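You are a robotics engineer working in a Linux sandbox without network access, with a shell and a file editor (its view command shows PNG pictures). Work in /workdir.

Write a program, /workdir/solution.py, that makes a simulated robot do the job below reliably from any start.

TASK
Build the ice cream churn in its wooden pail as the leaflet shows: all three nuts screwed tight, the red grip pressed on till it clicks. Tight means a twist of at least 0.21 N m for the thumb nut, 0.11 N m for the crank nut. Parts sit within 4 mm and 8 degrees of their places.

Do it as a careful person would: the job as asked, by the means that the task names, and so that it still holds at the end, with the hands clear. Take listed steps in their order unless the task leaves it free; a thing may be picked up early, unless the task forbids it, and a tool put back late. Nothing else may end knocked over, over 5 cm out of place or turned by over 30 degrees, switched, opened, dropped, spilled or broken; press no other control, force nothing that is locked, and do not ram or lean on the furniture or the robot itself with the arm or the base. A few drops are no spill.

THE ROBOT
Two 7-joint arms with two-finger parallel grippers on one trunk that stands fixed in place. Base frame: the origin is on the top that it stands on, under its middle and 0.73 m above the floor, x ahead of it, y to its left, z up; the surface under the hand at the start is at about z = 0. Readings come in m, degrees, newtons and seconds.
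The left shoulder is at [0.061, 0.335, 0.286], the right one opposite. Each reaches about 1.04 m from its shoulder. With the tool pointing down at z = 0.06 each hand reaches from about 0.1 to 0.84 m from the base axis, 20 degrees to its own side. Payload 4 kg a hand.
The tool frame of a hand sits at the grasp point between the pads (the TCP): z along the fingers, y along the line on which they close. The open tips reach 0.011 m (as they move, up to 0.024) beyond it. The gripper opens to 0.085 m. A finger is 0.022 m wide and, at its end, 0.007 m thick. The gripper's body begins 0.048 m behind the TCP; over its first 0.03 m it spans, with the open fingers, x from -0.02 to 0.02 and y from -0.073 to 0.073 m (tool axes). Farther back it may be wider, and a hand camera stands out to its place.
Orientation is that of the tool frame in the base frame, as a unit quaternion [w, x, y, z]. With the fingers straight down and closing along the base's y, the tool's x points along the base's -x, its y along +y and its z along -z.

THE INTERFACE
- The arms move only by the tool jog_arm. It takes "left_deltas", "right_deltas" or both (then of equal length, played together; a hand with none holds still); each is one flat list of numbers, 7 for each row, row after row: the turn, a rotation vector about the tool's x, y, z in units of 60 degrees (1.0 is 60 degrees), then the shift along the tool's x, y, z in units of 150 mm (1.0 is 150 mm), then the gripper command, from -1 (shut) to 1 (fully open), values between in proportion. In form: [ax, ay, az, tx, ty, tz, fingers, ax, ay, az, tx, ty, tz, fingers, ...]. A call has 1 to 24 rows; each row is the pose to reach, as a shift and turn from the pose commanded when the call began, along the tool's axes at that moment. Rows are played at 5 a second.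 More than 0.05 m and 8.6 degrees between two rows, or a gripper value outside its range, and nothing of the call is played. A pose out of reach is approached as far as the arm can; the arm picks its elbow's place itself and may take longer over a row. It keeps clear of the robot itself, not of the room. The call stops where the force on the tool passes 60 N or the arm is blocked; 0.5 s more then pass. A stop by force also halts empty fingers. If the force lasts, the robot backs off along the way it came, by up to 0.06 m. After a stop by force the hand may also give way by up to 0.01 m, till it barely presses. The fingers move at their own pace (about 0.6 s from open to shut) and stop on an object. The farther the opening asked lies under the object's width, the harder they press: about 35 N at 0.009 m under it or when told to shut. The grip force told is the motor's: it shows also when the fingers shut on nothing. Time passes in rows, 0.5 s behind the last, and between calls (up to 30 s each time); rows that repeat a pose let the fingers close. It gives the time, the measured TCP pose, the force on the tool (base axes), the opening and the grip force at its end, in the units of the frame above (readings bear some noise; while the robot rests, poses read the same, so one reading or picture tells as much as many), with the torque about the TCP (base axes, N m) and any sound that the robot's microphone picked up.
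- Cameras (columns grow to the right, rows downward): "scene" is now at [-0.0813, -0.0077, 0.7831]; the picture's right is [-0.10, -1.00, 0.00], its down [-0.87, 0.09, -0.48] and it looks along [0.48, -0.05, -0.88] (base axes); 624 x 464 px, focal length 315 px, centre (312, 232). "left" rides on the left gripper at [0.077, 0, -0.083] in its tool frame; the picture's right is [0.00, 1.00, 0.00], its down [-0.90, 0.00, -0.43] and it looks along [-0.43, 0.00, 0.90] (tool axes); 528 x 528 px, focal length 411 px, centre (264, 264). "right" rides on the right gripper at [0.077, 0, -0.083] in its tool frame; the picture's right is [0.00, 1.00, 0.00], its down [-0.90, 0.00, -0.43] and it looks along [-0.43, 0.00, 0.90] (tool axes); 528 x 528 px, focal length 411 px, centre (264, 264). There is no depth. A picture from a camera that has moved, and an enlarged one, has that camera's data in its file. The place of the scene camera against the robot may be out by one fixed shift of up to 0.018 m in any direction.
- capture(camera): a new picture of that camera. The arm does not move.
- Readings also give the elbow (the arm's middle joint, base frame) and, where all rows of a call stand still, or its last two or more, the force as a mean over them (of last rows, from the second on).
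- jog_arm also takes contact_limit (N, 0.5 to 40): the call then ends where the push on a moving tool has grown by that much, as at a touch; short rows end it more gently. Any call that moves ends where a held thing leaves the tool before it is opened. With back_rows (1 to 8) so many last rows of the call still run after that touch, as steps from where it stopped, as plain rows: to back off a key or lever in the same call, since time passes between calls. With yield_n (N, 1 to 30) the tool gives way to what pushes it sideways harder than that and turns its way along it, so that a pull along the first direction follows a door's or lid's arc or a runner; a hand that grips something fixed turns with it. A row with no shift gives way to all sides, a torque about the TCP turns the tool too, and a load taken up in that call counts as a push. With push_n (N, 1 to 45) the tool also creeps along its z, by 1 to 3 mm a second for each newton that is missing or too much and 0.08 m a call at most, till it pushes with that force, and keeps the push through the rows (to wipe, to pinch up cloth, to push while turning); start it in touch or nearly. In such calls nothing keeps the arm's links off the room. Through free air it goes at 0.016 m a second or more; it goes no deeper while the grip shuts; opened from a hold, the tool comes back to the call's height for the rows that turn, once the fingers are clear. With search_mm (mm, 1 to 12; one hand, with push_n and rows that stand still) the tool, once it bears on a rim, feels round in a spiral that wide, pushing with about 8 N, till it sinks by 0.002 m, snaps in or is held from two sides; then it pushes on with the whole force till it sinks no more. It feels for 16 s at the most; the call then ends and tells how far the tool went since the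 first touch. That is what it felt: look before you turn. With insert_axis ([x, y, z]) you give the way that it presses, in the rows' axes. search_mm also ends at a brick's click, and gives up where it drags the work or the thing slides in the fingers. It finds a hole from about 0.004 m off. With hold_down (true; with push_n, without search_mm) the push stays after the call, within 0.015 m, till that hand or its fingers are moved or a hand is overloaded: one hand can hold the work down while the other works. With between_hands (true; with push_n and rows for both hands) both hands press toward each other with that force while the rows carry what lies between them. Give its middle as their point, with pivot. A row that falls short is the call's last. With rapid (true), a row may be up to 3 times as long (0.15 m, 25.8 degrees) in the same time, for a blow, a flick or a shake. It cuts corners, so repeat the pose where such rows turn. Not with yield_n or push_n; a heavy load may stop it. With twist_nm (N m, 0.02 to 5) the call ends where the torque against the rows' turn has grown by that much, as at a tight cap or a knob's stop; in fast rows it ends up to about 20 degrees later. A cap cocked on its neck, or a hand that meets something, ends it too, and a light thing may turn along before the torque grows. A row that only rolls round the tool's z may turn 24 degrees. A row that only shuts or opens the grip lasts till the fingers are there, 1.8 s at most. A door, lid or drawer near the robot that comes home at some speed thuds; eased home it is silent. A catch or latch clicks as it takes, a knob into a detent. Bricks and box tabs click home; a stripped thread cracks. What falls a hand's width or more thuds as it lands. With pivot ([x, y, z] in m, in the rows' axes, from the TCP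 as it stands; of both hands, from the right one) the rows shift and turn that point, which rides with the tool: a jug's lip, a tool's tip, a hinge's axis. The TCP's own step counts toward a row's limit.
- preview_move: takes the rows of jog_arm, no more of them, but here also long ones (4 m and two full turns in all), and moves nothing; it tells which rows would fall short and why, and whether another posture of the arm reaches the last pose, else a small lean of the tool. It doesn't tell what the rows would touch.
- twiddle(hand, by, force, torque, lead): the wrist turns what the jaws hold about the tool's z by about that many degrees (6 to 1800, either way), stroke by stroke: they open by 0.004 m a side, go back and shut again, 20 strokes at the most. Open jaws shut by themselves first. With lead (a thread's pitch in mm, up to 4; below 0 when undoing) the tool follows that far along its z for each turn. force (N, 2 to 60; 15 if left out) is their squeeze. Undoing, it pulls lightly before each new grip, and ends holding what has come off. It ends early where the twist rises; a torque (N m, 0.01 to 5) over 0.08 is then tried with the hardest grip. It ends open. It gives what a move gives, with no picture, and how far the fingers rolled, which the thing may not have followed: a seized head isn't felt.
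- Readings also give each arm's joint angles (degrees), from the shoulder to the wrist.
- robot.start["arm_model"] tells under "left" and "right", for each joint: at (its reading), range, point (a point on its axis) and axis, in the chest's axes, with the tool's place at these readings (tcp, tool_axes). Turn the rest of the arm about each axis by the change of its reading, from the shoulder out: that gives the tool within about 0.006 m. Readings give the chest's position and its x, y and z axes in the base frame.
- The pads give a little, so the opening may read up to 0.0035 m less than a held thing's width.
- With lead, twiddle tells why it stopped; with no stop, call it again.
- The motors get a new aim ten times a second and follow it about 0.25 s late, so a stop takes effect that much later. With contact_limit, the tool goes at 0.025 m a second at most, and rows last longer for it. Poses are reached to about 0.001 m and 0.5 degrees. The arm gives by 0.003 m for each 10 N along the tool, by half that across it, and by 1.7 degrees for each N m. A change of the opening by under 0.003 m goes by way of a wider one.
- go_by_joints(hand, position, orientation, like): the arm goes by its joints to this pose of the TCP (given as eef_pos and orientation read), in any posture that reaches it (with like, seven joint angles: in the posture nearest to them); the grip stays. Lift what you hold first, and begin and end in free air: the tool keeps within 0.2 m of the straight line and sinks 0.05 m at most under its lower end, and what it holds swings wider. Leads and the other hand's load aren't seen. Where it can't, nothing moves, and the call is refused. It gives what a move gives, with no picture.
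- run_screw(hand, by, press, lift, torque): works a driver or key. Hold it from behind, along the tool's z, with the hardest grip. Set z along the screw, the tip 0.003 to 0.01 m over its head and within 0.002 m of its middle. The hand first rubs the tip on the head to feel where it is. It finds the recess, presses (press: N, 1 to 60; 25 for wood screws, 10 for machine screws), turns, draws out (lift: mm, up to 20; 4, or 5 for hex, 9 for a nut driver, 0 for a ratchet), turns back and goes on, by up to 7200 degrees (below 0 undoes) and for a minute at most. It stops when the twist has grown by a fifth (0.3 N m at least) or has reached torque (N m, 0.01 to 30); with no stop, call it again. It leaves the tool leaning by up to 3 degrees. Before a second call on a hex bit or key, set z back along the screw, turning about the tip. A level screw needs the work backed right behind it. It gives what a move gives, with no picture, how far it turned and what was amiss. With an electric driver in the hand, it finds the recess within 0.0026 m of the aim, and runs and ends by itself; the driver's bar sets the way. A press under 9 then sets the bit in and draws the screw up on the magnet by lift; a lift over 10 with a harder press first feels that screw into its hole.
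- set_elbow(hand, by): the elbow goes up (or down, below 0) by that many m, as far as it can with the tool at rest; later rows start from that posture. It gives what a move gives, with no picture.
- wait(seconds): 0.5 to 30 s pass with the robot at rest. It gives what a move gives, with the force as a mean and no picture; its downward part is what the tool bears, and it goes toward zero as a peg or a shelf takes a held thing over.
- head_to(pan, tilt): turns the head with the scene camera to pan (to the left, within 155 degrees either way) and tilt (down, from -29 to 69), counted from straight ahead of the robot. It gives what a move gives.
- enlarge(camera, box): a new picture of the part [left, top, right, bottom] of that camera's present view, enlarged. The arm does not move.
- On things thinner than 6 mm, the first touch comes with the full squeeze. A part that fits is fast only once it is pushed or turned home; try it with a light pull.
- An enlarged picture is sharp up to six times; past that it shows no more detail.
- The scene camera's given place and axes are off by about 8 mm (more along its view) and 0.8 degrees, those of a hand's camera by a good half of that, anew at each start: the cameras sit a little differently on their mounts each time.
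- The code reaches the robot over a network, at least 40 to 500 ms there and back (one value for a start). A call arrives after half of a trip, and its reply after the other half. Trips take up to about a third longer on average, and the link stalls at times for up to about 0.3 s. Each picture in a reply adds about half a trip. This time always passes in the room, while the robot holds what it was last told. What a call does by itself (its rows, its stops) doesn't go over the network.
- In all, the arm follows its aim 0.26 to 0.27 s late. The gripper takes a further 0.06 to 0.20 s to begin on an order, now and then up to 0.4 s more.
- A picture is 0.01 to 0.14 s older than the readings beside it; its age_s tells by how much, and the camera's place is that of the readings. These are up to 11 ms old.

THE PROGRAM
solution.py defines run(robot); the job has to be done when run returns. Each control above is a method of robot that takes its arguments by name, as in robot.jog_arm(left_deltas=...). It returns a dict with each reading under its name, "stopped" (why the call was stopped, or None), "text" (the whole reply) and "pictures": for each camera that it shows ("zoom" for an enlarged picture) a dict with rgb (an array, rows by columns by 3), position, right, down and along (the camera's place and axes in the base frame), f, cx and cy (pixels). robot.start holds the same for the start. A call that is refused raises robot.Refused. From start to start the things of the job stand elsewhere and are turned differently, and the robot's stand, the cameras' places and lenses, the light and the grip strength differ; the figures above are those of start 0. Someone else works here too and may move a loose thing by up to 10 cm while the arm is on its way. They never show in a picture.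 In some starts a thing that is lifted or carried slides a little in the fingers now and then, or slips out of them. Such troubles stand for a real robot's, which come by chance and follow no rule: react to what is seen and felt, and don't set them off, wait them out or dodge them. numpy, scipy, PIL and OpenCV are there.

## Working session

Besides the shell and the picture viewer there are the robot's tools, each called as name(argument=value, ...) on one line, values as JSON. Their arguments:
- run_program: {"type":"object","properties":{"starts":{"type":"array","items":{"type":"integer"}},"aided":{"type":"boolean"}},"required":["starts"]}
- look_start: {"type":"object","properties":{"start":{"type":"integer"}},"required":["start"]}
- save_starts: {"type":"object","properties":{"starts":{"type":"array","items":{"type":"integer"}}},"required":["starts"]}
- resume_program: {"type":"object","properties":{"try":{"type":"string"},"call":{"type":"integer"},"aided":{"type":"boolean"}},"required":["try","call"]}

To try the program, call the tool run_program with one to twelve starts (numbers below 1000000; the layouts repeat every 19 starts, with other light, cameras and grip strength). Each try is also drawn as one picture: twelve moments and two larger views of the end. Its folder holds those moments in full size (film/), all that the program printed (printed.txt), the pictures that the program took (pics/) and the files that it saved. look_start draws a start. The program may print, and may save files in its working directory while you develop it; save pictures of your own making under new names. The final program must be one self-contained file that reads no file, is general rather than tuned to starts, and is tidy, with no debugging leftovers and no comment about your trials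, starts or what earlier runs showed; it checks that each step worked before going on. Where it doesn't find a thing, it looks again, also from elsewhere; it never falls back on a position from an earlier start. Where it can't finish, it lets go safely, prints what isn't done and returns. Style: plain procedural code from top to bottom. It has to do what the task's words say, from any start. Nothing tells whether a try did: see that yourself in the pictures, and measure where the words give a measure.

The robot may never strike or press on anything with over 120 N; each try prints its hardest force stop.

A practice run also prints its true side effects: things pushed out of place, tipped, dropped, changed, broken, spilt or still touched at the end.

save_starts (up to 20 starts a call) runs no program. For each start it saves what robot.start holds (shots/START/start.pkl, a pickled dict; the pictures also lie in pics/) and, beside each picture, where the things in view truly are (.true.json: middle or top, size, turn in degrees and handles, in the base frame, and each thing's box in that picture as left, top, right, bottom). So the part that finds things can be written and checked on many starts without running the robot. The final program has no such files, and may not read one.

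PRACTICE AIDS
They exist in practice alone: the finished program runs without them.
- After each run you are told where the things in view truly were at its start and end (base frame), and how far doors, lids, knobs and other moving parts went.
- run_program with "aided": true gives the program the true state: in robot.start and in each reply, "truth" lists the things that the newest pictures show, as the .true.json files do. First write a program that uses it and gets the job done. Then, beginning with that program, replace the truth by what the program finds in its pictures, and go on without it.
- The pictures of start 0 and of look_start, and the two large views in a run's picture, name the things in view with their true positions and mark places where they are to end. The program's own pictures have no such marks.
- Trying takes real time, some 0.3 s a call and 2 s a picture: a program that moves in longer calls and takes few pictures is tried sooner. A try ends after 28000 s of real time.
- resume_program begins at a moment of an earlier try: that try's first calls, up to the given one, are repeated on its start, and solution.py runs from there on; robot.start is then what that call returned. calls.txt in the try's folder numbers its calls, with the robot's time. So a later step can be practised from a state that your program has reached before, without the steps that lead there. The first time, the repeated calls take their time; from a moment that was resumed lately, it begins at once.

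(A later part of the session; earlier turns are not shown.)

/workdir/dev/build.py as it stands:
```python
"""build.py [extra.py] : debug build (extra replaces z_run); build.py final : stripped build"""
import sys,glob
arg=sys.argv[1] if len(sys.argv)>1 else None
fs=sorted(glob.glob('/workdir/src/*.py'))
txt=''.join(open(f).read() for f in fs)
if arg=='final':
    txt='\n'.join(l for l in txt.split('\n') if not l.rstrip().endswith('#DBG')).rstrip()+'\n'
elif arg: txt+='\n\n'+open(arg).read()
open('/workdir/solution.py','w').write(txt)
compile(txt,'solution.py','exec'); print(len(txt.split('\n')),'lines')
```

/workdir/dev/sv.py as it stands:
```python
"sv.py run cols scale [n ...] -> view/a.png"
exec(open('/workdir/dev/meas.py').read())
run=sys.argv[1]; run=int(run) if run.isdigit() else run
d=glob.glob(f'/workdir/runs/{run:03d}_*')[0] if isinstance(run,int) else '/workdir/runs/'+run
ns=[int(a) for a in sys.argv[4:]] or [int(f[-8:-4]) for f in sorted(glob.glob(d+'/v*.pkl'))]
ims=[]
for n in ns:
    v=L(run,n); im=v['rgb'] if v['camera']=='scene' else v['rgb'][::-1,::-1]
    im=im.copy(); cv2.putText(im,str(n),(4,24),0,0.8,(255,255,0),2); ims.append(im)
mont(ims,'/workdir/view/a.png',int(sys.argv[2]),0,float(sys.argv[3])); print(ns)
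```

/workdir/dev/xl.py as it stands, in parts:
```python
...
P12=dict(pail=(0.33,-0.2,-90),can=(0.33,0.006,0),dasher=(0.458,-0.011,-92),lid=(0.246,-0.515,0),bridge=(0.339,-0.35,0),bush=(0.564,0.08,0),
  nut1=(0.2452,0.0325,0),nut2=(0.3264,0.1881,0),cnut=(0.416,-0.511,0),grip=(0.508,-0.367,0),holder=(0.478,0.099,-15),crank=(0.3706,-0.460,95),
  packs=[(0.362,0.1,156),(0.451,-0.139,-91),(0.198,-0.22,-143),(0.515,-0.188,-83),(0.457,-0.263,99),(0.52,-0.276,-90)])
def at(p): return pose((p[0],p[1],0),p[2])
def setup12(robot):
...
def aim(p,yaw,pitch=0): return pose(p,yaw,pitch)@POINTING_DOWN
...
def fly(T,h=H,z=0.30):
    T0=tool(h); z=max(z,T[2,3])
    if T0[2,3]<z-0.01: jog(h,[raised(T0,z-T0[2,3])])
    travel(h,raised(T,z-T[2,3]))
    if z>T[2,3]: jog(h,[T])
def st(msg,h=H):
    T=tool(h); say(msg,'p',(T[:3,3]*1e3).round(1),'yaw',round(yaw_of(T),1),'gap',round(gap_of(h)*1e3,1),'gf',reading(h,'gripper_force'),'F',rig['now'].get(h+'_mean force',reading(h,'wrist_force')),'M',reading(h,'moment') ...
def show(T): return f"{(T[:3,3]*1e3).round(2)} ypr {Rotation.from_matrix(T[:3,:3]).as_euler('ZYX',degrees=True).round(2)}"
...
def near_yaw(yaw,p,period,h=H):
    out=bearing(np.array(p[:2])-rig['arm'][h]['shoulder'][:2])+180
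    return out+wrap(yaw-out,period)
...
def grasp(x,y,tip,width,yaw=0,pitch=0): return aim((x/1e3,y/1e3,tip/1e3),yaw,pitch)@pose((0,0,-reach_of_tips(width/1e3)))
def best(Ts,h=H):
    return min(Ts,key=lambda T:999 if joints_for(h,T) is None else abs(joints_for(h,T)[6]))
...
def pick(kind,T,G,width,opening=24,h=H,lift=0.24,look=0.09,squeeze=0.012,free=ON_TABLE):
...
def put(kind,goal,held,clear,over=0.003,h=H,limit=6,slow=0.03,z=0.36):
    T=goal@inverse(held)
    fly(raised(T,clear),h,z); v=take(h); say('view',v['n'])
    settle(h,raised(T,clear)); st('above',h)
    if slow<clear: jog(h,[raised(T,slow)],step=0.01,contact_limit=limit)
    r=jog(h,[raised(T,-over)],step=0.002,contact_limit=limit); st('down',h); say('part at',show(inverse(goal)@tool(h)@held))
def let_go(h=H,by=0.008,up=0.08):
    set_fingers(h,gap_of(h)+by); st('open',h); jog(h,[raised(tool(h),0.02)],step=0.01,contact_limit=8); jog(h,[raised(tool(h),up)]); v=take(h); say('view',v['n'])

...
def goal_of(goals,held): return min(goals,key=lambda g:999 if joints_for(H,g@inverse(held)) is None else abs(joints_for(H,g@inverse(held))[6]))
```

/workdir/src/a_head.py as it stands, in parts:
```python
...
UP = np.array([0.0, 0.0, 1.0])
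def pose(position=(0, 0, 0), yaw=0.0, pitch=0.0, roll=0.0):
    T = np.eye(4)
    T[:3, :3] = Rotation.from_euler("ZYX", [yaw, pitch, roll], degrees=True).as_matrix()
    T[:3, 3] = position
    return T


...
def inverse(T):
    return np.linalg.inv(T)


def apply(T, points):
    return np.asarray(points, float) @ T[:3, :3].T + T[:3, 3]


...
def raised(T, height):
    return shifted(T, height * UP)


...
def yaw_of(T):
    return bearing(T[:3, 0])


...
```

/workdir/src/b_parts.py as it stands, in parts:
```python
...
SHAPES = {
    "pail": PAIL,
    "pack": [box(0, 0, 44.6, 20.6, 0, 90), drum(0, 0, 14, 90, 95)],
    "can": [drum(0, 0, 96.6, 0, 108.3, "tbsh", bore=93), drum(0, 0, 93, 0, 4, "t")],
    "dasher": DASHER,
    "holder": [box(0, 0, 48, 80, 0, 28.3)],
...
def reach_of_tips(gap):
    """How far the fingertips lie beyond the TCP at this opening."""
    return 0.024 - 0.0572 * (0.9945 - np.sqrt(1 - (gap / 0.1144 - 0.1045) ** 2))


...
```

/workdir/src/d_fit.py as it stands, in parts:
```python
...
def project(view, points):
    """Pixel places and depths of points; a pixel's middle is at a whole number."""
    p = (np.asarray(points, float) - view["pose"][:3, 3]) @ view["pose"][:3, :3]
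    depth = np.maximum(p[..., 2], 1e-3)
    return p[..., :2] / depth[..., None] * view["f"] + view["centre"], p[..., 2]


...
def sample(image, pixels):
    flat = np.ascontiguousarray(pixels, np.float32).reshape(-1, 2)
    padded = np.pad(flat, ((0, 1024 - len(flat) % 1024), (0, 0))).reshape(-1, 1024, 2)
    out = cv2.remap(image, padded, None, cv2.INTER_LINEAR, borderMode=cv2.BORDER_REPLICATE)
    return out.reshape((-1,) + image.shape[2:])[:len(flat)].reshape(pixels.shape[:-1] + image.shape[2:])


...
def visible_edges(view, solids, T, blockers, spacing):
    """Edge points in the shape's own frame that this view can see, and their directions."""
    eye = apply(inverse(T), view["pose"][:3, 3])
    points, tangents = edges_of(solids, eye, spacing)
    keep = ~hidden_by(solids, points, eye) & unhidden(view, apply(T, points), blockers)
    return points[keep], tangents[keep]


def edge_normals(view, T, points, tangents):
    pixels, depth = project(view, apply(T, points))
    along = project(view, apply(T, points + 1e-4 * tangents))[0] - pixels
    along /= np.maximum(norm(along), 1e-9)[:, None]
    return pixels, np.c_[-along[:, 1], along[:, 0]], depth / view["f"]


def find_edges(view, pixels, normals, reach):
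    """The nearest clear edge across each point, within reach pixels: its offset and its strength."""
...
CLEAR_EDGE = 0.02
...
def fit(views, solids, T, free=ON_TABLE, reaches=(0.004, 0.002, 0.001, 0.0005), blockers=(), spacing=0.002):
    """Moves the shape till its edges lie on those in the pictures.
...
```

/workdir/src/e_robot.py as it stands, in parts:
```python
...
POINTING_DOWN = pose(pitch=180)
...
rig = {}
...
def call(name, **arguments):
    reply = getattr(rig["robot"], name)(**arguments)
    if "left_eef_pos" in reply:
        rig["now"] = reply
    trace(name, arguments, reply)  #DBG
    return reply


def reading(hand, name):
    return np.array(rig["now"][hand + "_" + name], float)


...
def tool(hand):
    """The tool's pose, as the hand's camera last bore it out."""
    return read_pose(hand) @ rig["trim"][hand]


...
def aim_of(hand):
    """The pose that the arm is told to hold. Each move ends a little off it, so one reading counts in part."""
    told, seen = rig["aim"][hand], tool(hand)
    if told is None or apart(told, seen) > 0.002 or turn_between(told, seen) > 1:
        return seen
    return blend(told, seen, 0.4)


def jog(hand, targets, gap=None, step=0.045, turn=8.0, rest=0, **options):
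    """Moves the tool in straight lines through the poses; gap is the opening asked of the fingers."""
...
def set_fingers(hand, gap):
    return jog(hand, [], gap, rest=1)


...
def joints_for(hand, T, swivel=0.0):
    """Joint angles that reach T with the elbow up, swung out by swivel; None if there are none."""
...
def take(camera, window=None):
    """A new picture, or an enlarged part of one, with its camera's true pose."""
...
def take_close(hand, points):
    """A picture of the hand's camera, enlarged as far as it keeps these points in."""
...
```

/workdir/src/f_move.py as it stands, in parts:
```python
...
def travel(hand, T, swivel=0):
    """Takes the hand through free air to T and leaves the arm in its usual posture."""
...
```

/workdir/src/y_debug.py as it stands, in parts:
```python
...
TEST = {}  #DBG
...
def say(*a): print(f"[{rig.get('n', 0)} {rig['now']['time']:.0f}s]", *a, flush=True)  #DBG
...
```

View /workdir/view/a.png

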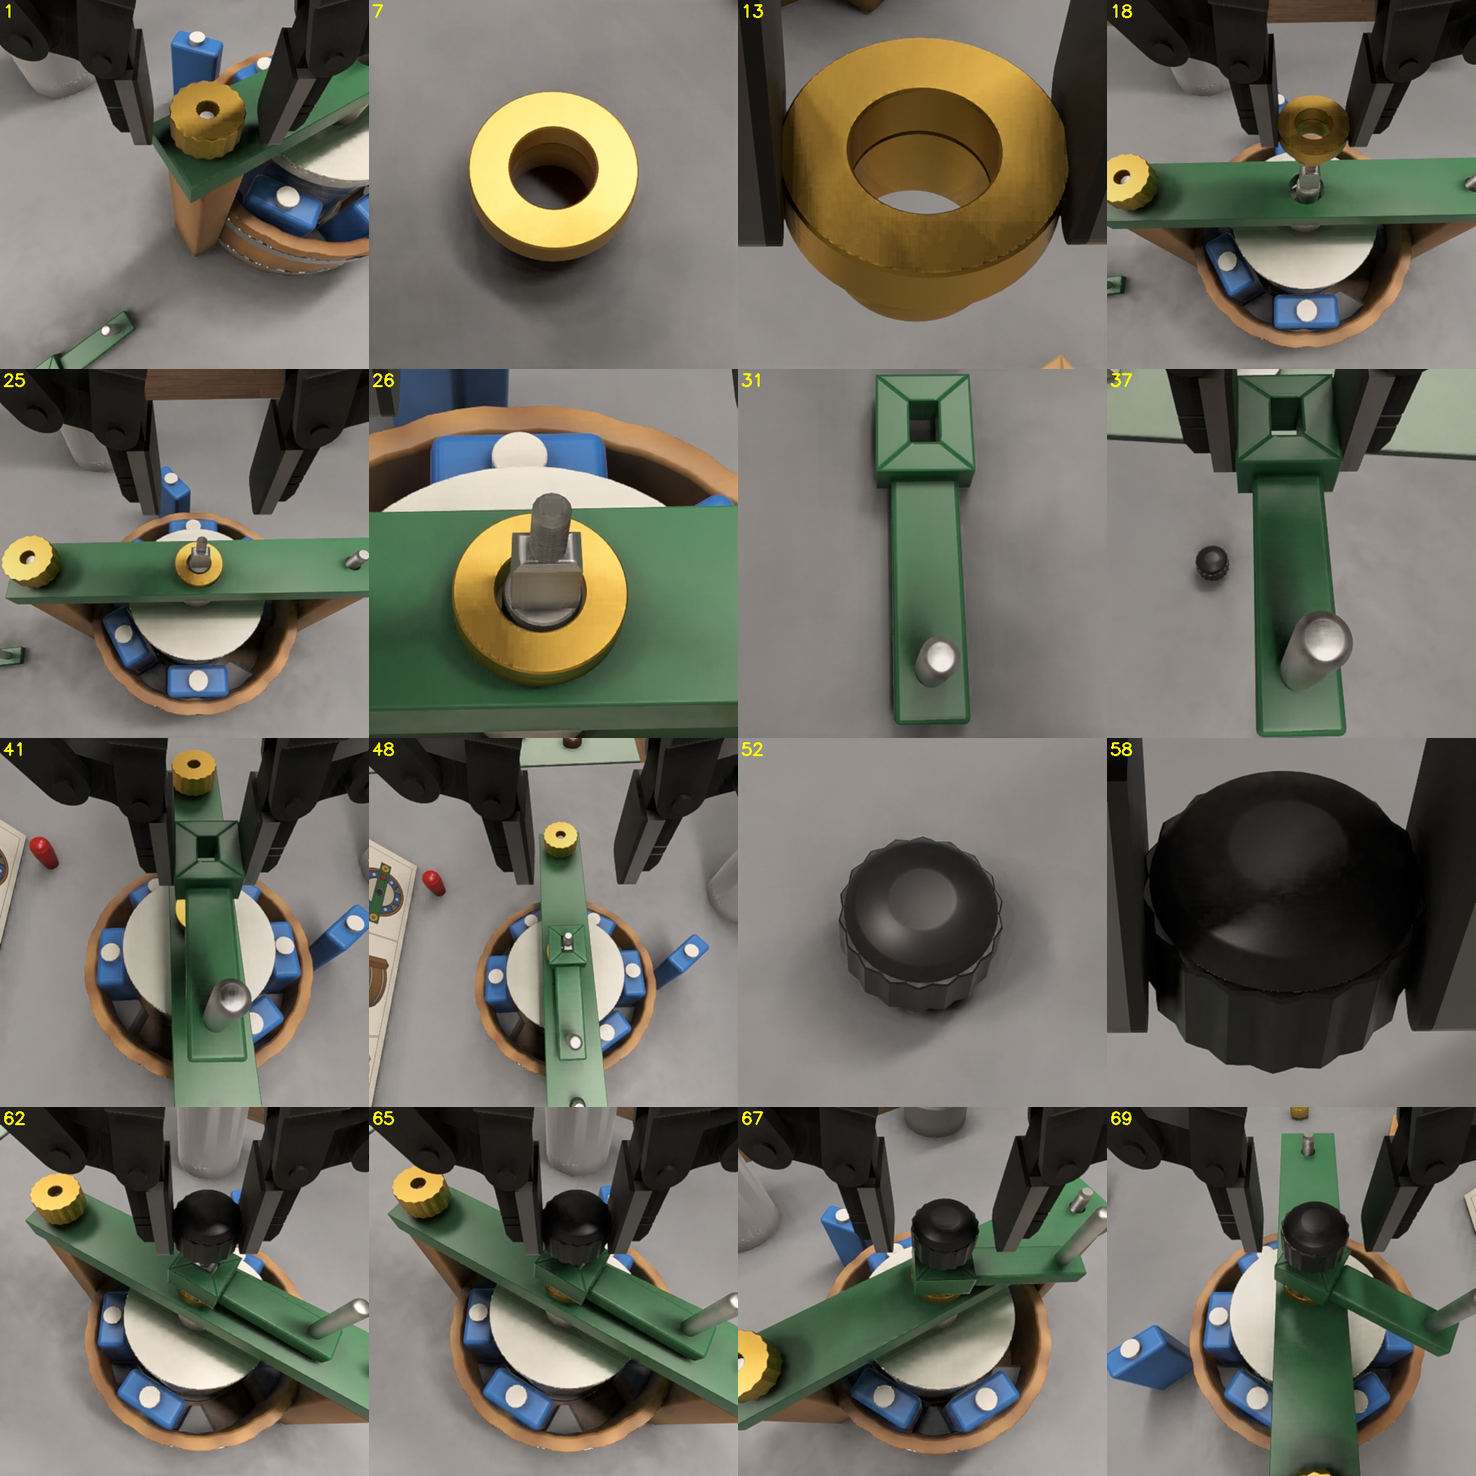

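```bash
cd /workdir && cat >> dev/xl.py <<'E'
def crank_now(C):
    T=C@pose((0,0,0.1727)); v=take(H); best=(0,None)
    for a in range(0,360,6):
        P,tn=visible_edges(v,SHAPES['crank'],T@pose(yaw=a),(),0.003)
        if len(P)<40: continue
        px,n,size=edge_normals(v,T@pose(yaw=a),P,tn); c=sample(v['rgb'],project(v,apply(T@pose(yaw=a),[(0.062,0,z) for z in np.linspace(.015,.044,8)]+[(x,0,0.009) for x in np.linspace(.02,.05,8)]))[0]).astype(float)
        off,stg=find_edges(v,px,n,3); sc=np.mean(np.minimum(stg/CLEAR_EDGE,2))
        if sc>best[0]: best=(sc,a)
    return round(yaw_of(T@pose(yaw=best[1]))),v['n']
def roll(h,by,turn=20,**o):
    T=aim_of(h); n=int(np.ceil(abs(by)/turn))
    return jog(h,[T@pose(yaw=by*k/n) for k in range(1,n+1)],turn=24,**o)
E
cat > dev/x2.py <<'E'
exec(open('/workdir/dev/xl.py').read())
def run(robot):
    setup12(robot); TEST['jpg']=0; take(H)
    C=pose((0.3296,-0.1992,0),-89.96)
    jog(H,[aim(C[:3,3]+UP*(0.1985+reach_of_tips(0.028)),yaw_of(tool(H))+180)])
    for k in range(8):
        q7=reading(H,'joint angles')[6]
        roll(H,q7-150,turn=24); say('q',reading(H,'joint angles'))
        set_fingers(H,0.012); st('gripped')
        push=10 if k%2==0 else 25
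        jog(H,[],rest=5,push_n=push); st('pushed')
        r=roll(H,300,turn=20,push_n=push,twist_nm=0.16,rest=0); st('rolled'); say('q',reading(H,'joint angles'))
        z=tool(H)[2,3]
        set_fingers(H,0.038); st('open'); take(H)
        if r['stopped']: break
E
python3 dev/build.py dev/x2.py
```

```text
785 lines
```

resume_program(try="017_start12", call=392)

```text
start 12: the program ran to its end; ended at 865 s after 14 calls; force stops 0; side effects: none; picture: runs/018_start12/film.png
truly, at the start (base frame, m): churn pail middle [0.33, -0.2, 0.089], turned -90.0 degrees; freezer pack middle [0.362, 0.1, 0.048], turned 156.0 degrees; freezer pack middle [0.451, -0.139, 0.048], turned -91.0 degrees; freezer pack middle [0.198, -0.22, 0.048], turned -143.0 degrees; freezer pack middle [0.515, -0.188, 0.048], turned -83.0 degrees; freezer pack middle [0.457, -0.263, 0.048], turned 99.0 degrees; freezer pack middle [0.52, -0.276, 0.048], turned -90.0 degrees; scraper slat middle [0.483, 0.118, 0.054], turned -15.0 degrees; scraper slat middle [0.473, 0.08, 0.054], turned -15.0 degrees; churn can middle [0.33, 0.006, 0.054], turned 94.0 degrees; churn dasher middle [0.458, -0.011, 0.093], turned -92.0 degrees; can lid middle [0.246, -0.515, 0.014], turned -95.0 degrees; churn bridge middle [0.339, -0.35, 0.008], turned 0.0 degrees; bearing bush middle [0.564, 0.08, 0.01], turned 38.0 degrees; churn crank middle [0.368, -0.43, 0.023], turned 95.0 degrees; thumb nut middle [0.245, 0.032, 0.009], turned 97.0 degrees
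truly, at the end (base frame, m): churn pail middle [0.33, -0.2, 0.089], turned -90.0 degrees; freezer pack middle [0.297, -0.145, 0.06], turned -150.0 degrees; freezer pack middle [0.361, -0.257, 0.06], turned -150.0 degrees; freezer pack middle [0.198, -0.22, 0.048], turned -143.0 degrees; freezer pack middle [0.265, -0.199, 0.06], turned -90.0 degrees; freezer pack middle [0.396, -0.2, 0.06], turned 90.0 degrees; freezer pack middle [0.297, -0.255, 0.06], turned 150.0 degrees; churn can middle [0.329, -0.2, 0.066], turned 169.0 degrees; can lid middle [0.331, -0.199, 0.126], turned 35.0 degrees; churn bridge middle [0.33, -0.2, 0.158], turned 90.0 degrees; bearing bush middle [0.331, -0.199, 0.163], turned -18.0 degrees; churn crank middle [0.331, -0.23, 0.194], turned -89.0 degrees; thumb nut middle [0.329, -0.301, 0.174], turned 14.0 degrees; thumb nut middle [0.327, 0.187, 0.009], turned 62.0 degrees; crank nut middle [0.33, -0.199, 0.204], turned -167.0 degrees; crank grip middle [0.508, -0.365, 0.023], turned 61.0 degrees
[3 838s] q [ -31.8   52.1 -107.   117.    49.2   85.7   87. ]
[4 839s] gripped p [ 330.7 -200.   221.8] yaw 176.4 gap 27.7 gf 30.4 F [0.03, 0.18, 0.05] M [ 0.01 -0.01  0.  ]
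[5 841s] pushed p [ 330.6 -198.9  221.2] yaw 176.4 gap 27.7 gf 30.9 F [-0.41, 0.85, 9.38] M [-0.09  0.03 -0.01]
[6 849s] rolled p [ 331.2 -198.7  220.4] yaw -123.6 gap 27.7 gf 30.3 F [-0.3  2.2  8.8] M [-0.01  0.14 -0.01]
[6 849s] q [  -5.3    7.4  -33.9  117.6    4.8   56.2 -154.5]
[7 852s] open p [ 331.1 -198.6  220.4] yaw -123.6 gap 38.1 gf 0.1 F [0.06, 0.19, -0.09] M [ 0.02  0.   -0.01]
[9 857s] q [ -30.7   54.5 -108.1  117.6   50.8   87.3   89.5]
[10 858s] gripped p [ 331.  -200.   216.5] yaw -179.0 gap 27.6 gf 30.7 F [0.15, 0.21, 0.36] M [-0.03 -0.01  0.01]
[11 860s] pushed p [ 331.5 -198.6  214.7] yaw -178.9 gap 27.6 gf 30.3 F [-1.16, -0.1, 19.73] M [ 0.   -0.03  0.04]
[12 863s]    < jog_arm {'push_n': 25, 'twist_nm': 0.16} stopped in row 5 (right hand): the torque grew by the amount asked; the commanded pose is now the measured one
[12 863s] rolled p [ 331.6 -199.3  210.9] yaw 110.3 gap 27.6 gf 30.7 F [-0.2 -0.5  1.8] M [-0.04  0.04 -0.01]
[12 863s] q [-35.8  36.2 -92.4 118.   39.5  69.2  36.8]
[13 864s] open p [ 331.7 -199.2  210.9] yaw 110.3 gap 38.5 gf 0.1 F [-0.23, -0.3, 0.34] M [0.01 0.03 0.01]
```

```bash
cd /workdir && python3 dev/sv.py 18 3 0.7
```

```text
[1, 8, 14]
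```

View /workdir/view/a.png

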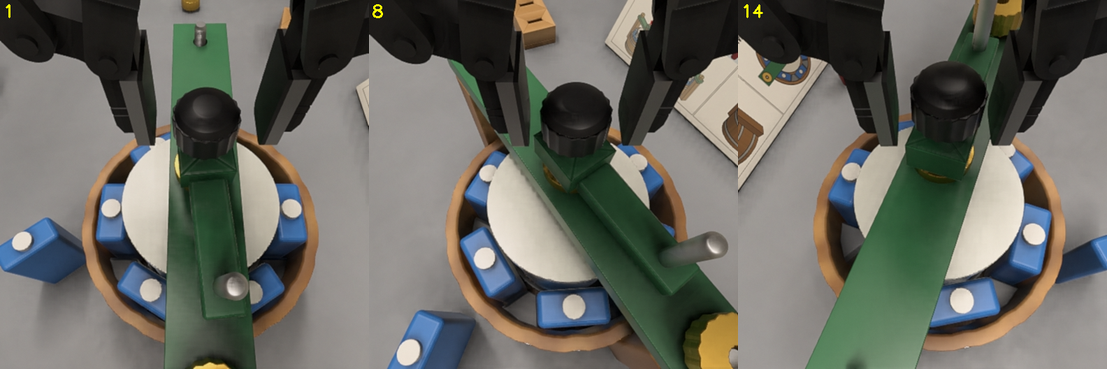

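```bash
cd /workdir && cat > dev/x2.py <<'E'
exec(open('/workdir/dev/xl.py').read())
def run(robot):
    setup12(robot); TEST['jpg']=1
    C=pose((0.3296,-0.1992,0),-89.96); say('crank',crank_now(C))
    z=0.1985+reach_of_tips(0.028); mid=near_yaw(0,C[:3,3],1)
    for k in range(20):
        jog(H,[aim(C[:3,3]+UP*z,mid+60)],turn=24 if k else 8,step=0.002)
        set_fingers(H,0.0); z0=tool(H)[2,3]
        jog(H,[],rest=3,push_n=12); F=reading(H,'wrist_force'); z1=tool(H)[2,3]
        r=roll(H,120,turn=15,push_n=12,twist_nm=0.16); z2=tool(H)[2,3]; F2=reading(H,'wrist_force'); M=reading(H,'moment'); y=yaw_of(tool(H))
        jog(H,[raised(tool(H),0.0005)]); set_fingers(H,0.038)
        say(k,'z',round(z0*1e3,1),round(z1*1e3,1),round(z2*1e3,1),'F',F[2],F2[2],'M',M[2],'yaw',round(y),'q3',reading(H,'joint angles')[2],'crank',crank_now(C) if k%3==0 or r['stopped'] else '')
        z-=0.001/3
        if r['stopped']: break
E
python3 dev/build.py dev/x2.py
```

```text
784 lines
```

resume_program(try="017_start12", call=392)

```text
start 12: the program ran to its end; ended at 1041 s after 110 calls; force stops 0; side effects: none; picture: runs/019_start12/film.png
truly, at the start (base frame, m): churn pail middle [0.33, -0.2, 0.089], turned -90.0 degrees; freezer pack middle [0.362, 0.1, 0.048], turned 156.0 degrees; freezer pack middle [0.451, -0.139, 0.048], turned -91.0 degrees; freezer pack middle [0.198, -0.22, 0.048], turned -143.0 degrees; freezer pack middle [0.515, -0.188, 0.048], turned -83.0 degrees; freezer pack middle [0.457, -0.263, 0.048], turned 99.0 degrees; freezer pack middle [0.52, -0.276, 0.048], turned -90.0 degrees; scraper slat middle [0.483, 0.118, 0.054], turned -15.0 degrees; scraper slat middle [0.473, 0.08, 0.054], turned -15.0 degrees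; churn can middle [0.33, 0.006, 0.054], turned 94.0 degrees; churn dasher middle [0.458, -0.011, 0.093], turned -92.0 degrees; can lid middle [0.246, -0.515, 0.014], turned -95.0 degrees; churn bridge middle [0.339, -0.35, 0.008], turned 0.0 degrees; bearing bush middle [0.564, 0.08, 0.01], turned 38.0 degrees; churn crank middle [0.368, -0.43, 0.023], turned 95.0 degrees; thumb nut middle [0.245, 0.032, 0.009], turned 97.0 degrees
truly, at the end (base frame, m): churn pail middle [0.331, -0.2, 0.089], turned -90.0 degrees; freezer pack middle [0.299, -0.145, 0.06], turned -150.0 degrees; freezer pack middle [0.363, -0.257, 0.06], turned -150.0 degrees; freezer pack middle [0.198, -0.22, 0.048], turned -143.0 degrees; freezer pack middle [0.267, -0.199, 0.06], turned -90.0 degrees; freezer pack middle [0.398, -0.2, 0.06], turned 90.0 degrees; freezer pack middle [0.298, -0.256, 0.06], turned 150.0 degrees; churn can middle [0.332, -0.2, 0.066], turned 168.0 degrees; can lid middle [0.331, -0.2, 0.126], turned 34.0 degrees; churn bridge middle [0.332, -0.2, 0.158], turned 90.0 degrees; bearing bush middle [0.331, -0.2, 0.163], turned -16.0 degrees; churn crank middle [0.325, -0.23, 0.195], turned -102.0 degrees; thumb nut middle [0.331, -0.301, 0.174], turned 14.0 degrees; thumb nut middle [0.327, 0.187, 0.009], turned 62.0 degrees; crank nut middle [0.331, -0.2, 0.199], turned -18.0 degrees; leaflet middle [0.644, -0.2, 0.133], turned -90.0 degrees
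[1 832s] crank (-84, 1)
[8 847s] 0 z 222.3 222.2 221.6 F 12.2 11.5 M 0.05 yaw -34 q3 -6.8 crank (-180, 8)
[14 860s] 1 z 217.7 217.6 217.6 F 13.9 10.4 M 0.02 yaw -34 q3 -50.3 crank 
[20 872s] 2 z 217.6 217.5 217.1 F 13.4 11.6 M 0.05 yaw -34 q3 -68.3 crank 
[27 884s] 3 z 217.7 217.6 217.0 F 12.3 12.6 M 0.03 yaw -34 q3 -68.5 crank (-84, 27)
[33 896s] 4 z 217.8 217.5 216.7 F 11.9 11.0 M 0.02 yaw -34 q3 -71.4 crank 
[39 908s] 5 z 216.8 216.6 216.2 F 12.4 10.1 M 0.02 yaw -34 q3 -68.4 crank 
[46 920s] 6 z 216.9 216.6 216.1 F 13.1 10.7 M -0.01 yaw -34 q3 -72.3 crank (-180, 46)
[52 932s] 7 z 215.5 214.7 214.3 F 10.1 9.9 M 0.04 yaw -34 q3 -74.7 crank 
[58 944s] 8 z 215.5 215.0 214.8 F 12.6 9.1 M 0.01 yaw -34 q3 -78.7 crank 
[65 956s] 9 z 214.8 214.5 213.7 F 11.9 10.5 M 0.01 yaw -34 q3 -75.1 crank (90, 65)
[71 968s] 10 z 215.1 215.0 214.6 F 13.1 13.9 M 0.04 yaw -34 q3 -79.1 crank 
[77 980s] 11 z 214.7 214.4 213.8 F 11.9 11.3 M 0.0 yaw -34 q3 -76.4 crank 
[84 991s] 12 z 214.6 214.4 214.1 F 13.0 10.9 M 0.03 yaw -34 q3 -73.5 crank (-84, 84)
[90 1004s] 13 z 213.8 213.5 213.0 F 12.2 11.5 M 0.03 yaw -34 q3 -75.6 crank 
[96 1016s] 14 z 213.4 213.0 212.7 F 13.3 10.2 M 0.06 yaw -34 q3 -72.9 crank 
[103 1027s] 15 z 213.0 212.6 212.2 F 12.9 11.0 M 0.0 yaw -34 q3 -76.9 crank (-90, 103)
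[107 1037s]    < jog_arm {'push_n': 12, 'twist_nm': 0.16} stopped in row 8 (right hand): the torque grew by the amount asked; the commanded pose is now the measured one
[110 1040s] 16 z 212.9 212.4 211.8 F 13.3 0.7 M -0.02 yaw -30 q3 -76.7 crank (-102, 110)
```

```bash
cd /workdir && cat > dev/x2.py <<'E'
exec(open('/workdir/dev/xl.py').read())
def run(robot):
    setup12(robot); TEST['jpg']=1
    C=pose((0.3312,-0.2,0),-89.96); take(H)
    z=0.1935+reach_of_tips(0.028); mid=near_yaw(0,C[:3,3],1)
    for k in range(2): jog(H,[aim(C[:3,3]+UP*z,mid+60)],turn=24,step=0.002); st('at')
    set_fingers(H,0.0)
    T=aim_of(H); a=0
    for depth in (0,0.0018,0.0036,0.0054):
        jog(H,[raised(T,-depth)@pose(yaw=a)],rest=3); st('pushed')
        out=[]
        for k in range(5):
            a+=5; jog(H,[raised(T,-depth)@pose(yaw=a)],rest=2); out.append((reading(H,'moment')[2],reading(H,'wrist_force')[2]))
        say(depth,np.array(out).T,tool(H)[2,3]); take(H)
    jog(H,[T@pose(yaw=a)]); set_fingers(H,0.038); jog(H,[raised(tool(H),0.08)]); v=take(H)
    best=max((fit([v],SHAPES['crank'],C@pose((0,0,0.1727),yaw=a),(0.001,0.001,0,0,0,0.2),(0.003,0.001)) for a in range(0,360,10)),key=lambda r:r[1])
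    K,s=fit([v],SHAPES['crank'],best[0],(0.001,0.001,0.001,0.01,0.01,0.2),(0.002,0.001,0.0005)); say('crank',show(K),s)
    T=at(P12['grip']); G=grasp(0,0,21,24,yaw=near_yaw(0,T[:3,3],1)+60)
    held=pick('grip',T,G,24,lift=0.28)
    goal=goal_of([K@pose((0.062,0,0.009),yaw=a) for a in range(0,360,10)],held)
    put('grip',goal,held,0.045,over=0.0,slow=0.045,z=0.33,limit=5); take(H)
    for k in range(6):
        r=jog(H,[raised(aim_of(H),-0.002)],step=0.001,rest=2); st('press'); say('part at',show(inverse(goal)@tool(H)@held))
    let_go()
E
python3 dev/build.py dev/x2.py
```

```text
794 lines
```

resume_program(try="019_start12", call=501)

```text
start 12: the program ran to its end; ended at 1131 s after 64 calls; force stops 0; side effects: none; picture: runs/020_start12/film.png
truly, at the start (base frame, m): churn pail middle [0.33, -0.2, 0.089], turned -90.0 degrees; freezer pack middle [0.362, 0.1, 0.048], turned 156.0 degrees; freezer pack middle [0.451, -0.139, 0.048], turned -91.0 degrees; freezer pack middle [0.198, -0.22, 0.048], turned -143.0 degrees; freezer pack middle [0.515, -0.188, 0.048], turned -83.0 degrees; freezer pack middle [0.457, -0.263, 0.048], turned 99.0 degrees; freezer pack middle [0.52, -0.276, 0.048], turned -90.0 degrees; scraper slat middle [0.483, 0.118, 0.054], turned -15.0 degrees; scraper slat middle [0.473, 0.08, 0.054], turned -15.0 degrees; churn can middle [0.33, 0.006, 0.054], turned 94.0 degrees; churn dasher middle [0.458, -0.011, 0.093], turned -92.0 degrees; can lid middle [0.246, -0.515, 0.014], turned -95.0 degrees; churn bridge middle [0.339, -0.35, 0.008], turned 0.0 degrees; bearing bush middle [0.564, 0.08, 0.01], turned 38.0 degrees; churn crank middle [0.368, -0.43, 0.023], turned 95.0 degrees; thumb nut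 middle [0.245, 0.032, 0.009], turned 97.0 degrees
truly, at the end (base frame, m): churn pail middle [0.33, -0.201, 0.089], turned -90.0 degrees; freezer pack middle [0.299, -0.145, 0.06], turned -150.0 degrees; freezer pack middle [0.362, -0.258, 0.06], turned -150.0 degrees; freezer pack middle [0.198, -0.22, 0.048], turned -143.0 degrees; freezer pack middle [0.265, -0.2, 0.06], turned -91.0 degrees; freezer pack middle [0.396, -0.201, 0.06], turned 90.0 degrees; freezer pack middle [0.297, -0.256, 0.06], turned 149.0 degrees; churn can middle [0.331, -0.201, 0.066], turned 167.0 degrees; can lid middle [0.331, -0.202, 0.126], turned 32.0 degrees; churn bridge middle [0.331, -0.201, 0.158], turned 90.0 degrees; bearing bush middle [0.331, -0.202, 0.163], turned -15.0 degrees; churn crank middle [0.3, -0.199, 0.195], turned 175.0 degrees; thumb nut middle [0.33, -0.302, 0.174], turned 14.0 degrees; thumb nut middle [0.327, 0.187, 0.009], turned 62.0 degrees; crank nut middle [0.331, -0.202, 0.199], turned -111.0 degrees; crank grip middle [0.519, -0.432, 0.012], turned -98.0 degrees
k [ 331.2  -200.41  172.56] ypr [-28.74  -0.    -0.03] 0.49327629804611206
[36 1083s] room 0.02
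[37 1085s] leg right [-49.  20. -94. 106.  20.  76. -64.] [-27.  20. -47.  95.  10.  77.  -2.] [-49.  20. -94. 106.  20.  76. -64.]
[38 1089s] leg right [-27.  20. -47.  95.  10.  77.  -2.] [-4. 20. -0. 83.  0. 77. 60.] [-26.  21. -47.  94.  11.  77.  -2.]
[42 1096s] fit grip [ 507.22 -364.23    0.  ] ypr [0. 0. 0.] d [-0.28 -0.03  0.  ] ypr [0. 0. 0.] 0.95 view 42
[44 1099s] at grasp p [ 506.8 -363.4   45.3] yaw 56.0 gap 48.5 gf 0.0 F [ 0.4 -0.1 -0.4] M [ 0.    0.01 -0.04]
[45 1101s] closed p [ 506.8 -363.5   45.1] yaw 56.0 gap 24.9 gf 30.9 F [0.38, -0.23, 0.04] M [ 0.04 -0.03 -0.02]
[47 1104s] lifted p [ 506.7 -362.9  324.6] yaw 56.0 gap 24.9 gf 31.1 F [-0.25, -0.16, 0.86] M [-0.01  0.    0.01]
[48 1104s] in hand [-0.57  1.08  0.03] ypr [-0.   -0.29  0.63] 0.94 view 48
[49 1107s] leg right [-5. 19. -1. 80.  0. 81. 60.] [17.  4. -0. 98. -0. 78.  0.] [13.  5. -3. 97. -0. 78.  1.]
[51 1108s] view 51
[52 1110s] above p [ 385.3 -229.5  272.8] yaw 17.2 gap 24.9 gf 30.9 F [ 0.2 -0.8  0.7] M [0.04 0.   0.  ]
[53 1115s] down p [ 385.5 -229.3  226.2] yaw 17.2 gap 24.9 gf 30.6 F [-0.4  0.8  0.4] M [-0.02  0.03 -0.02]
[53 1115s] part at [-0.17  0.07 -0.45] ypr [-0.06 -0.07  0.19]
[55 1117s] press p [ 385.5 -230.   224. ] yaw 17.2 gap 24.9 gf 30.9 F [0.02, -0.3, -0.29] M [0.01 0.02 0.01]
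[55 1117s] part at [ 0.24 -0.5  -2.62] ypr [-0.05 -0.05  0.18]
[56 1119s] press p [ 386.  -228.8  221.7] yaw 17.2 gap 24.9 gf 30.8 F [0.08, -0.1, 0.05] M [-0.01  0.    0.  ]
[56 1119s] part at [-0.12  0.75 -4.92] ypr [-0.05 -0.05  0.18]
[57 1121s] press p [ 385.8 -229.1  219.4] yaw 17.2 gap 24.9 gf 30.7 F [-0.12, 0.24, 0.08] M [0.03 0.01 0.01]
[57 1121s] part at [-0.09  0.39 -7.22] ypr [-0.05 -0.05  0.18]
[58 1122s] press p [ 385.7 -229.1  217.2] yaw 17.2 gap 24.9 gf 31.1 F [-0.24, 0.34, 0.24] M [0.   0.01 0.  ]
[58 1122s] part at [-0.17  0.33 -9.42] ypr [-0.05 -0.05  0.18]
[59 1124s] press p [ 385.5 -229.1  216.3] yaw 17.2 gap 24.9 gf 30.8 F [0.01, -0.17, -0.01] M [ 0.03 -0.01 -0.03]
[59 1124s] part at [ -0.32   0.21 -10.32] ypr [-0.05 -0.05  0.18]
[60 1126s] press p [ 385.7 -229.1  214.2] yaw 17.2 gap 24.9 gf 30.7 F [0.17, 0.05, -0.27] M [-0.03  0.    0.01]
[60 1126s] part at [ -0.17   0.33 -12.42] ypr [-0.05 -0.05  0.18]
[61 1127s]    < jog_arm {} heard: thud
[61 1127s] open p [ 385.7 -229.   214.2] yaw 17.2 gap 32.6 gf 0.1 F [0.1, -0.37, -0.22] M [-0.01  0.01 -0.01]
[64 1130s] view 64
```

```bash
cd /workdir && head -16 runs/020_start12/printed.txt | cut -c1-200; python3 dev/sv.py 20 4 0.6
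```

```text
[2 1040s] at p [ 331.5 -201.1  217.5] yaw 86.3 gap 37.6 gf 0.1 F [-0.9 -0.8  0.8] M [-0.01 -0.01  0.02]
[3 1041s] at p [ 331.4 -201.2  217.5] yaw 86.0 gap 37.6 gf 0.0 F [-0.6 -0.3  0.3] M [0.01 0.   0.03]
[5 1044s] pushed p [ 331.3 -201.3  217.7] yaw 86.0 gap 27.2 gf 30.9 F [-0.65, 0.02, 0.8] M [ 0.   -0.02  0.  ]
[10 1051s] 0 [[-0.04  0.01  0.02  0.03 -0.01]
 [-0.4  -0.1  -0.6   3.8   2.6 ]] 0.21746110683095662
[12 1053s] pushed p [ 331.  -199.8  217.5] yaw 60.8 gap 27.2 gf 30.7 F [-3.17, -0.79, 5.57] M [0.03 0.02 0.03]
[17 1060s] 0.0018 [[ 0.14  0.14  0.12  0.17  0.25]
 [11.4  14.3  12.6  16.6  18.7 ]] 0.21707237455390585
[19 1062s] pushed p [ 330.9 -199.7  216.9] yaw 35.8 gap 26.9 gf 30.6 F [-8.29, -1.53, 24.9] M [-0.05  0.17  0.04]
[24 1069s] 0.0036 [[ 0.17  0.2   0.23  0.21  0.18]
 [21.8  20.1  21.7  21.2  18.  ]] 0.2132899810461894
[26 1071s] pushed p [ 331.9 -200.6  213.3] yaw 11.0 gap 27.7 gf 30.5 F [-5.26, 1.47, 23.81] M [0.1  0.09 0.1 ]
[31 1078s] 0.0054 [[ 0.22  0.22  0.16  0.18  0.1 ]
 [21.7  20.6  19.1  18.6  16.1 ]] 0.21135088196450683
[36 1083s] crank [ 331.2  -200.41  172.56] ypr [-28.74  -0.    -0.03] 0.49327629804611206
[36 1083s] room 0.02
[1, 11, 18, 25, 32, 36, 42, 48, 51, 54, 64]
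```

View /workdir/view/a.png

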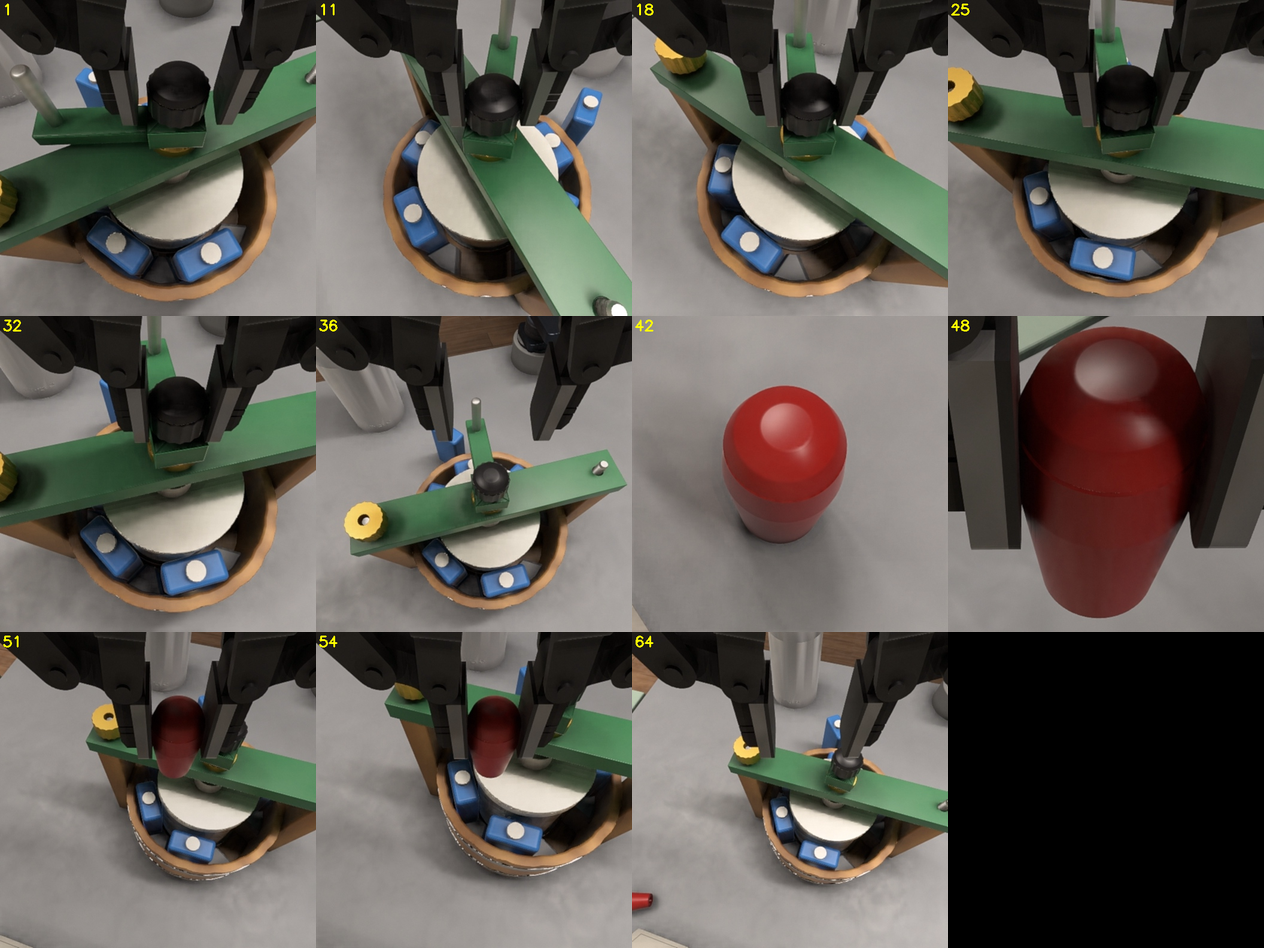

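```bash
cd /workdir && cat > dev/x2.py <<'E'
exec(open('/workdir/dev/xl.py').read())
def mom(n=6): return np.mean([call('wait',seconds=0.5)['right_moment'][2] for _ in range(n)])
def run(robot):
    setup12(robot); TEST['jpg']=1
    C=pose((0.3312,-0.2,0),-89.96); take(H)
    z=0.1935+reach_of_tips(0.028)
    jog(H,[aim(C[:3,3]+UP*z,0)],turn=24,step=0.002)
    # left hand as a stop at azimuth 135
    S=pose(C[:3,3]+UP*0.203,135)@pose((0.054,0,0),pitch=60)@pose(yaw=0)@POINTING_DOWN@pose((0,0,-0.024))
    for rollv in (0,180,90,-90): say(rollv,joints_for('left',S@pose(yaw=rollv)))
    S=S@pose(yaw=90)
    rig['gap']['left']=0
    travel('left',S@pose((0,0,-0.10))); r=jog('left',[S],step=0.01,contact_limit=5); st('left','left'); take('left'); take('scene')
    for k in range(4):
        jog(H,[aim(C[:3,3]+UP*z,0)],turn=24,step=0.002)
        set_fingers(H,0.0); r=roll(H,40,turn=4,twist_nm=0.05); st('rolled'); st('left','left')
        if r['stopped']: break
        set_fingers(H,0.038)
    take(H)
    T=aim_of(H)@pose(yaw=-6)
    for a in range(0,44,2):
        r=jog(H,[T@pose(yaw=a)]); say(a,round(mom(),3),round(yaw_of(tool(H)),1),reading('left','mean force'))
        if a%10==0: take_close(H,C[:3,3]+np.array([(0.02,0.02,0.2),(-0.02,-0.02,0.2),(-0.02,0.02,0.18),(0.02,-0.02,0.18)]))
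E
python3 dev/build.py dev/x2.py
```

```text
793 lines
```

resume_program(try="019_start12", call=501)

```text
start 12: the program ran to its end; ended at 1285 s after 186 calls; force stops 0; side effects: churn crank is still touched; churn top nut is still touched; picture: runs/021_start12/film.png
truly, at the start (base frame, m): churn pail middle [0.33, -0.2, 0.089], turned -90.0 degrees; freezer pack middle [0.362, 0.1, 0.048], turned 156.0 degrees; freezer pack middle [0.451, -0.139, 0.048], turned -91.0 degrees; freezer pack middle [0.198, -0.22, 0.048], turned -143.0 degrees; freezer pack middle [0.515, -0.188, 0.048], turned -83.0 degrees; freezer pack middle [0.457, -0.263, 0.048], turned 99.0 degrees; freezer pack middle [0.52, -0.276, 0.048], turned -90.0 degrees; scraper slat middle [0.483, 0.118, 0.054], turned -15.0 degrees; scraper slat middle [0.473, 0.08, 0.054], turned -15.0 degrees; churn can middle [0.33, 0.006, 0.054], turned 94.0 degrees; churn dasher middle [0.458, -0.011, 0.093], turned -92.0 degrees; can lid middle [0.246, -0.515, 0.014], turned -95.0 degrees; churn bridge middle [0.339, -0.35, 0.008], turned 0.0 degrees; bearing bush middle [0.564, 0.08, 0.01], turned 38.0 degrees; churn crank middle [0.368, -0.43, 0.023], turned 95.0 degrees; thumb nut middle [0.245, 0.032, 0.009], turned 97.0 degrees
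truly, at the end (base frame, m): churn pail middle [0.33, -0.201, 0.089], turned -90.0 degrees; freezer pack middle [0.299, -0.145, 0.06], turned -150.0 degrees; freezer pack middle [0.362, -0.258, 0.06], turned -150.0 degrees; freezer pack middle [0.198, -0.22, 0.048], turned -143.0 degrees; freezer pack middle [0.265, -0.2, 0.06], turned -91.0 degrees; freezer pack middle [0.396, -0.201, 0.06], turned 90.0 degrees; freezer pack middle [0.297, -0.256, 0.06], turned 149.0 degrees; churn can middle [0.331, -0.2, 0.066], turned 169.0 degrees; churn dasher middle [0.33, -0.199, 0.109], turned 140.0 degrees; can lid middle [0.33, -0.2, 0.126], turned 34.0 degrees; churn bridge middle [0.331, -0.201, 0.158], turned 90.0 degrees; bearing bush middle [0.33, -0.2, 0.163], turned -20.0 degrees; churn crank middle [0.304, -0.183, 0.195], turned 147.0 degrees; thumb nut middle [0.33, -0.302, 0.174], turned 14.0 degrees; crank nut middle [0.33, -0.199, 0.2], turned -142.0 degrees; crank grip middle [0.508, -0.365, 0.023], turned 61.0 degrees
 < jog_arm {'twist_nm': 0.05} stopped in row 5 (right hand): the torque grew by the amount asked; the commanded pose is now the measured one
[26 1092s] rolled p [ 331.6 -200.   217. ] yaw 166.3 gap 28.0 gf 30.8 F [ 0.4 -0.5 -0.8] M [ 0.06 -0.02  0.04]
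[26 1092s] left p [ 278.8 -145.6  214.9] yaw -134.8 gap 0.0 gf 20.4 F [ 0.2  1.2 -0.5] M [0.03 0.01 0.03]
[34 1102s] 0 -0.002 172.2 [ 0.04 -0.18 -0.05]
[42 1110s] 2 -0.008 170.5 [ 0.04 -0.04 -0.14]
[49 1119s] 4 0.0 168.6 [-0.1   0.07  0.15]
[56 1128s] 6 0.022 166.4 [0.69 0.19 0.01]
[63 1136s] 8 0.113 164.5 [1.28 1.48 0.22]
[70 1145s] 10 0.172 162.2 [1.47 2.37 0.48]
[78 1154s] 12 0.163 160.4 [1.59 1.92 0.35]
[85 1163s] 14 0.177 158.5 [1.79 2.46 0.76]
[92 1171s] 16 0.192 156.4 [1.78 2.59 0.9 ]
[99 1180s] 18 0.193 154.2 [2.06 2.29 0.4 ]
[106 1188s] 20 0.208 152.4 [1.73 2.64 0.42]
[114 1198s] 22 0.238 150.3 [1.83 3.19 0.63]
[121 1206s] 24 0.235 148.3 [1.77 2.86 0.71]
[128 1215s] 26 0.202 146.6 [1.7  2.58 0.54]
[135 1223s] 28 0.19 146.6 [1.73 2.65 0.79]
[136 1224s]    < jog_arm {} right hand out of reach, approached as far as the arm can: row 1 (row 1: the arm would meet the other arm; short by 0.001 m and 4.0 degrees)
[142 1232s] 30 0.19 146.6 [1.85 2.49 0.84]
[144 1234s]    < jog_arm {} right hand out of reach, approached as far as the arm can: row 1 (row 1: the arm would meet the other arm; short by 0.001 m and 6.0 degrees)
[150 1241s] 32 0.187 146.6 [1.88 2.3  0.42]
[151 1242s]    < jog_arm {} right hand out of reach, approached as far as the arm can: row 1 (row 1: the arm would meet the other arm; short by 0.0 m and 4.0 degrees)
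[157 1250s] 34 0.155 146.5 [1.61 1.69 0.34]
[158 1251s]    < jog_arm {} right hand out of reach, approached as far as the arm can: row 1 (row 1: the arm would meet the other arm; short by 0.001 m and 5.0 degrees)
[164 1258s] 36 0.147 146.6 [1.48 1.64 0.18]
[165 1259s]    < jog_arm {} right hand out of reach, approached as far as the arm can: row 1 (row 1: the arm would meet the other arm; short by 0.001 m and 6.0 degrees)
[171 1267s] 38 0.155 146.6 [ 1.61  1.63 -0.07]
[172 1268s]    < jog_arm {} right hand out of reach, approached as far as the arm can: row 1 (row 1: the arm would meet the other arm; short by 0.001 m and 7.0 degrees)
[178 1276s] 40 0.137 146.5 [1.37 1.4  0.21]
[180 1277s]    < jog_arm {} right hand out of reach, approached as far as the arm can: row 1 (row 1: the arm would meet the other arm; short by 0.0 m and 5.0 degrees)
[186 1285s] 42 0.153 146.6 [1.58 1.8  0.27]
```

```bash
cd /workdir
cat > dev/x2.py <<'E'
exec(open('/workdir/dev/xl.py').read())
def run(robot):
    setup12(robot); TEST['jpg']=1
    C=pose((0.3312,-0.2,0),-89.96); take(H); jog(H,[raised(tool(H),0.08)])
    fly(aim((0.32,-0.24,0.29),90)); v=take(H)
    best=max((fit([v],SHAPES['crank'],pose((0.3312,-0.2,0.1727),yaw=a),(0.001,0.001,0,0,0,0.2),(0.003,0.001)) for a in range(-130,-70,6)),key=lambda r:r[1])
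    K,s=fit([v],SHAPES['crank'],best[0],(0.001,0.001,0.001,0.01,0.01,0.2),(0.002,0.001,0.0005)); say('crank',show(K),s); assert s>0.6
    T=at(P12['grip']); G=grasp(0,0,21,24,yaw=near_yaw(0,T[:3,3],1)+60)
    held=pick('grip',T,G,24,lift=0.28)
    goal=goal_of([K@pose((0.062,0,0.009),yaw=a) for a in range(0,360,10)],held)
    put('grip',goal,held,0.045,over=0.0,slow=0.045,z=0.33,limit=5); take(H)
    for k in range(6):
        r=jog(H,[raised(aim_of(H),-0.0012)],step=0.001,rest=2); st('press'); say('part at',show(inverse(goal)@tool(H)@held))
        if reading(H,'wrist_force')[2]>35: break
    take(H); let_go()
E
python3 dev/build.py dev/x2.py
```

```text
785 lines
```

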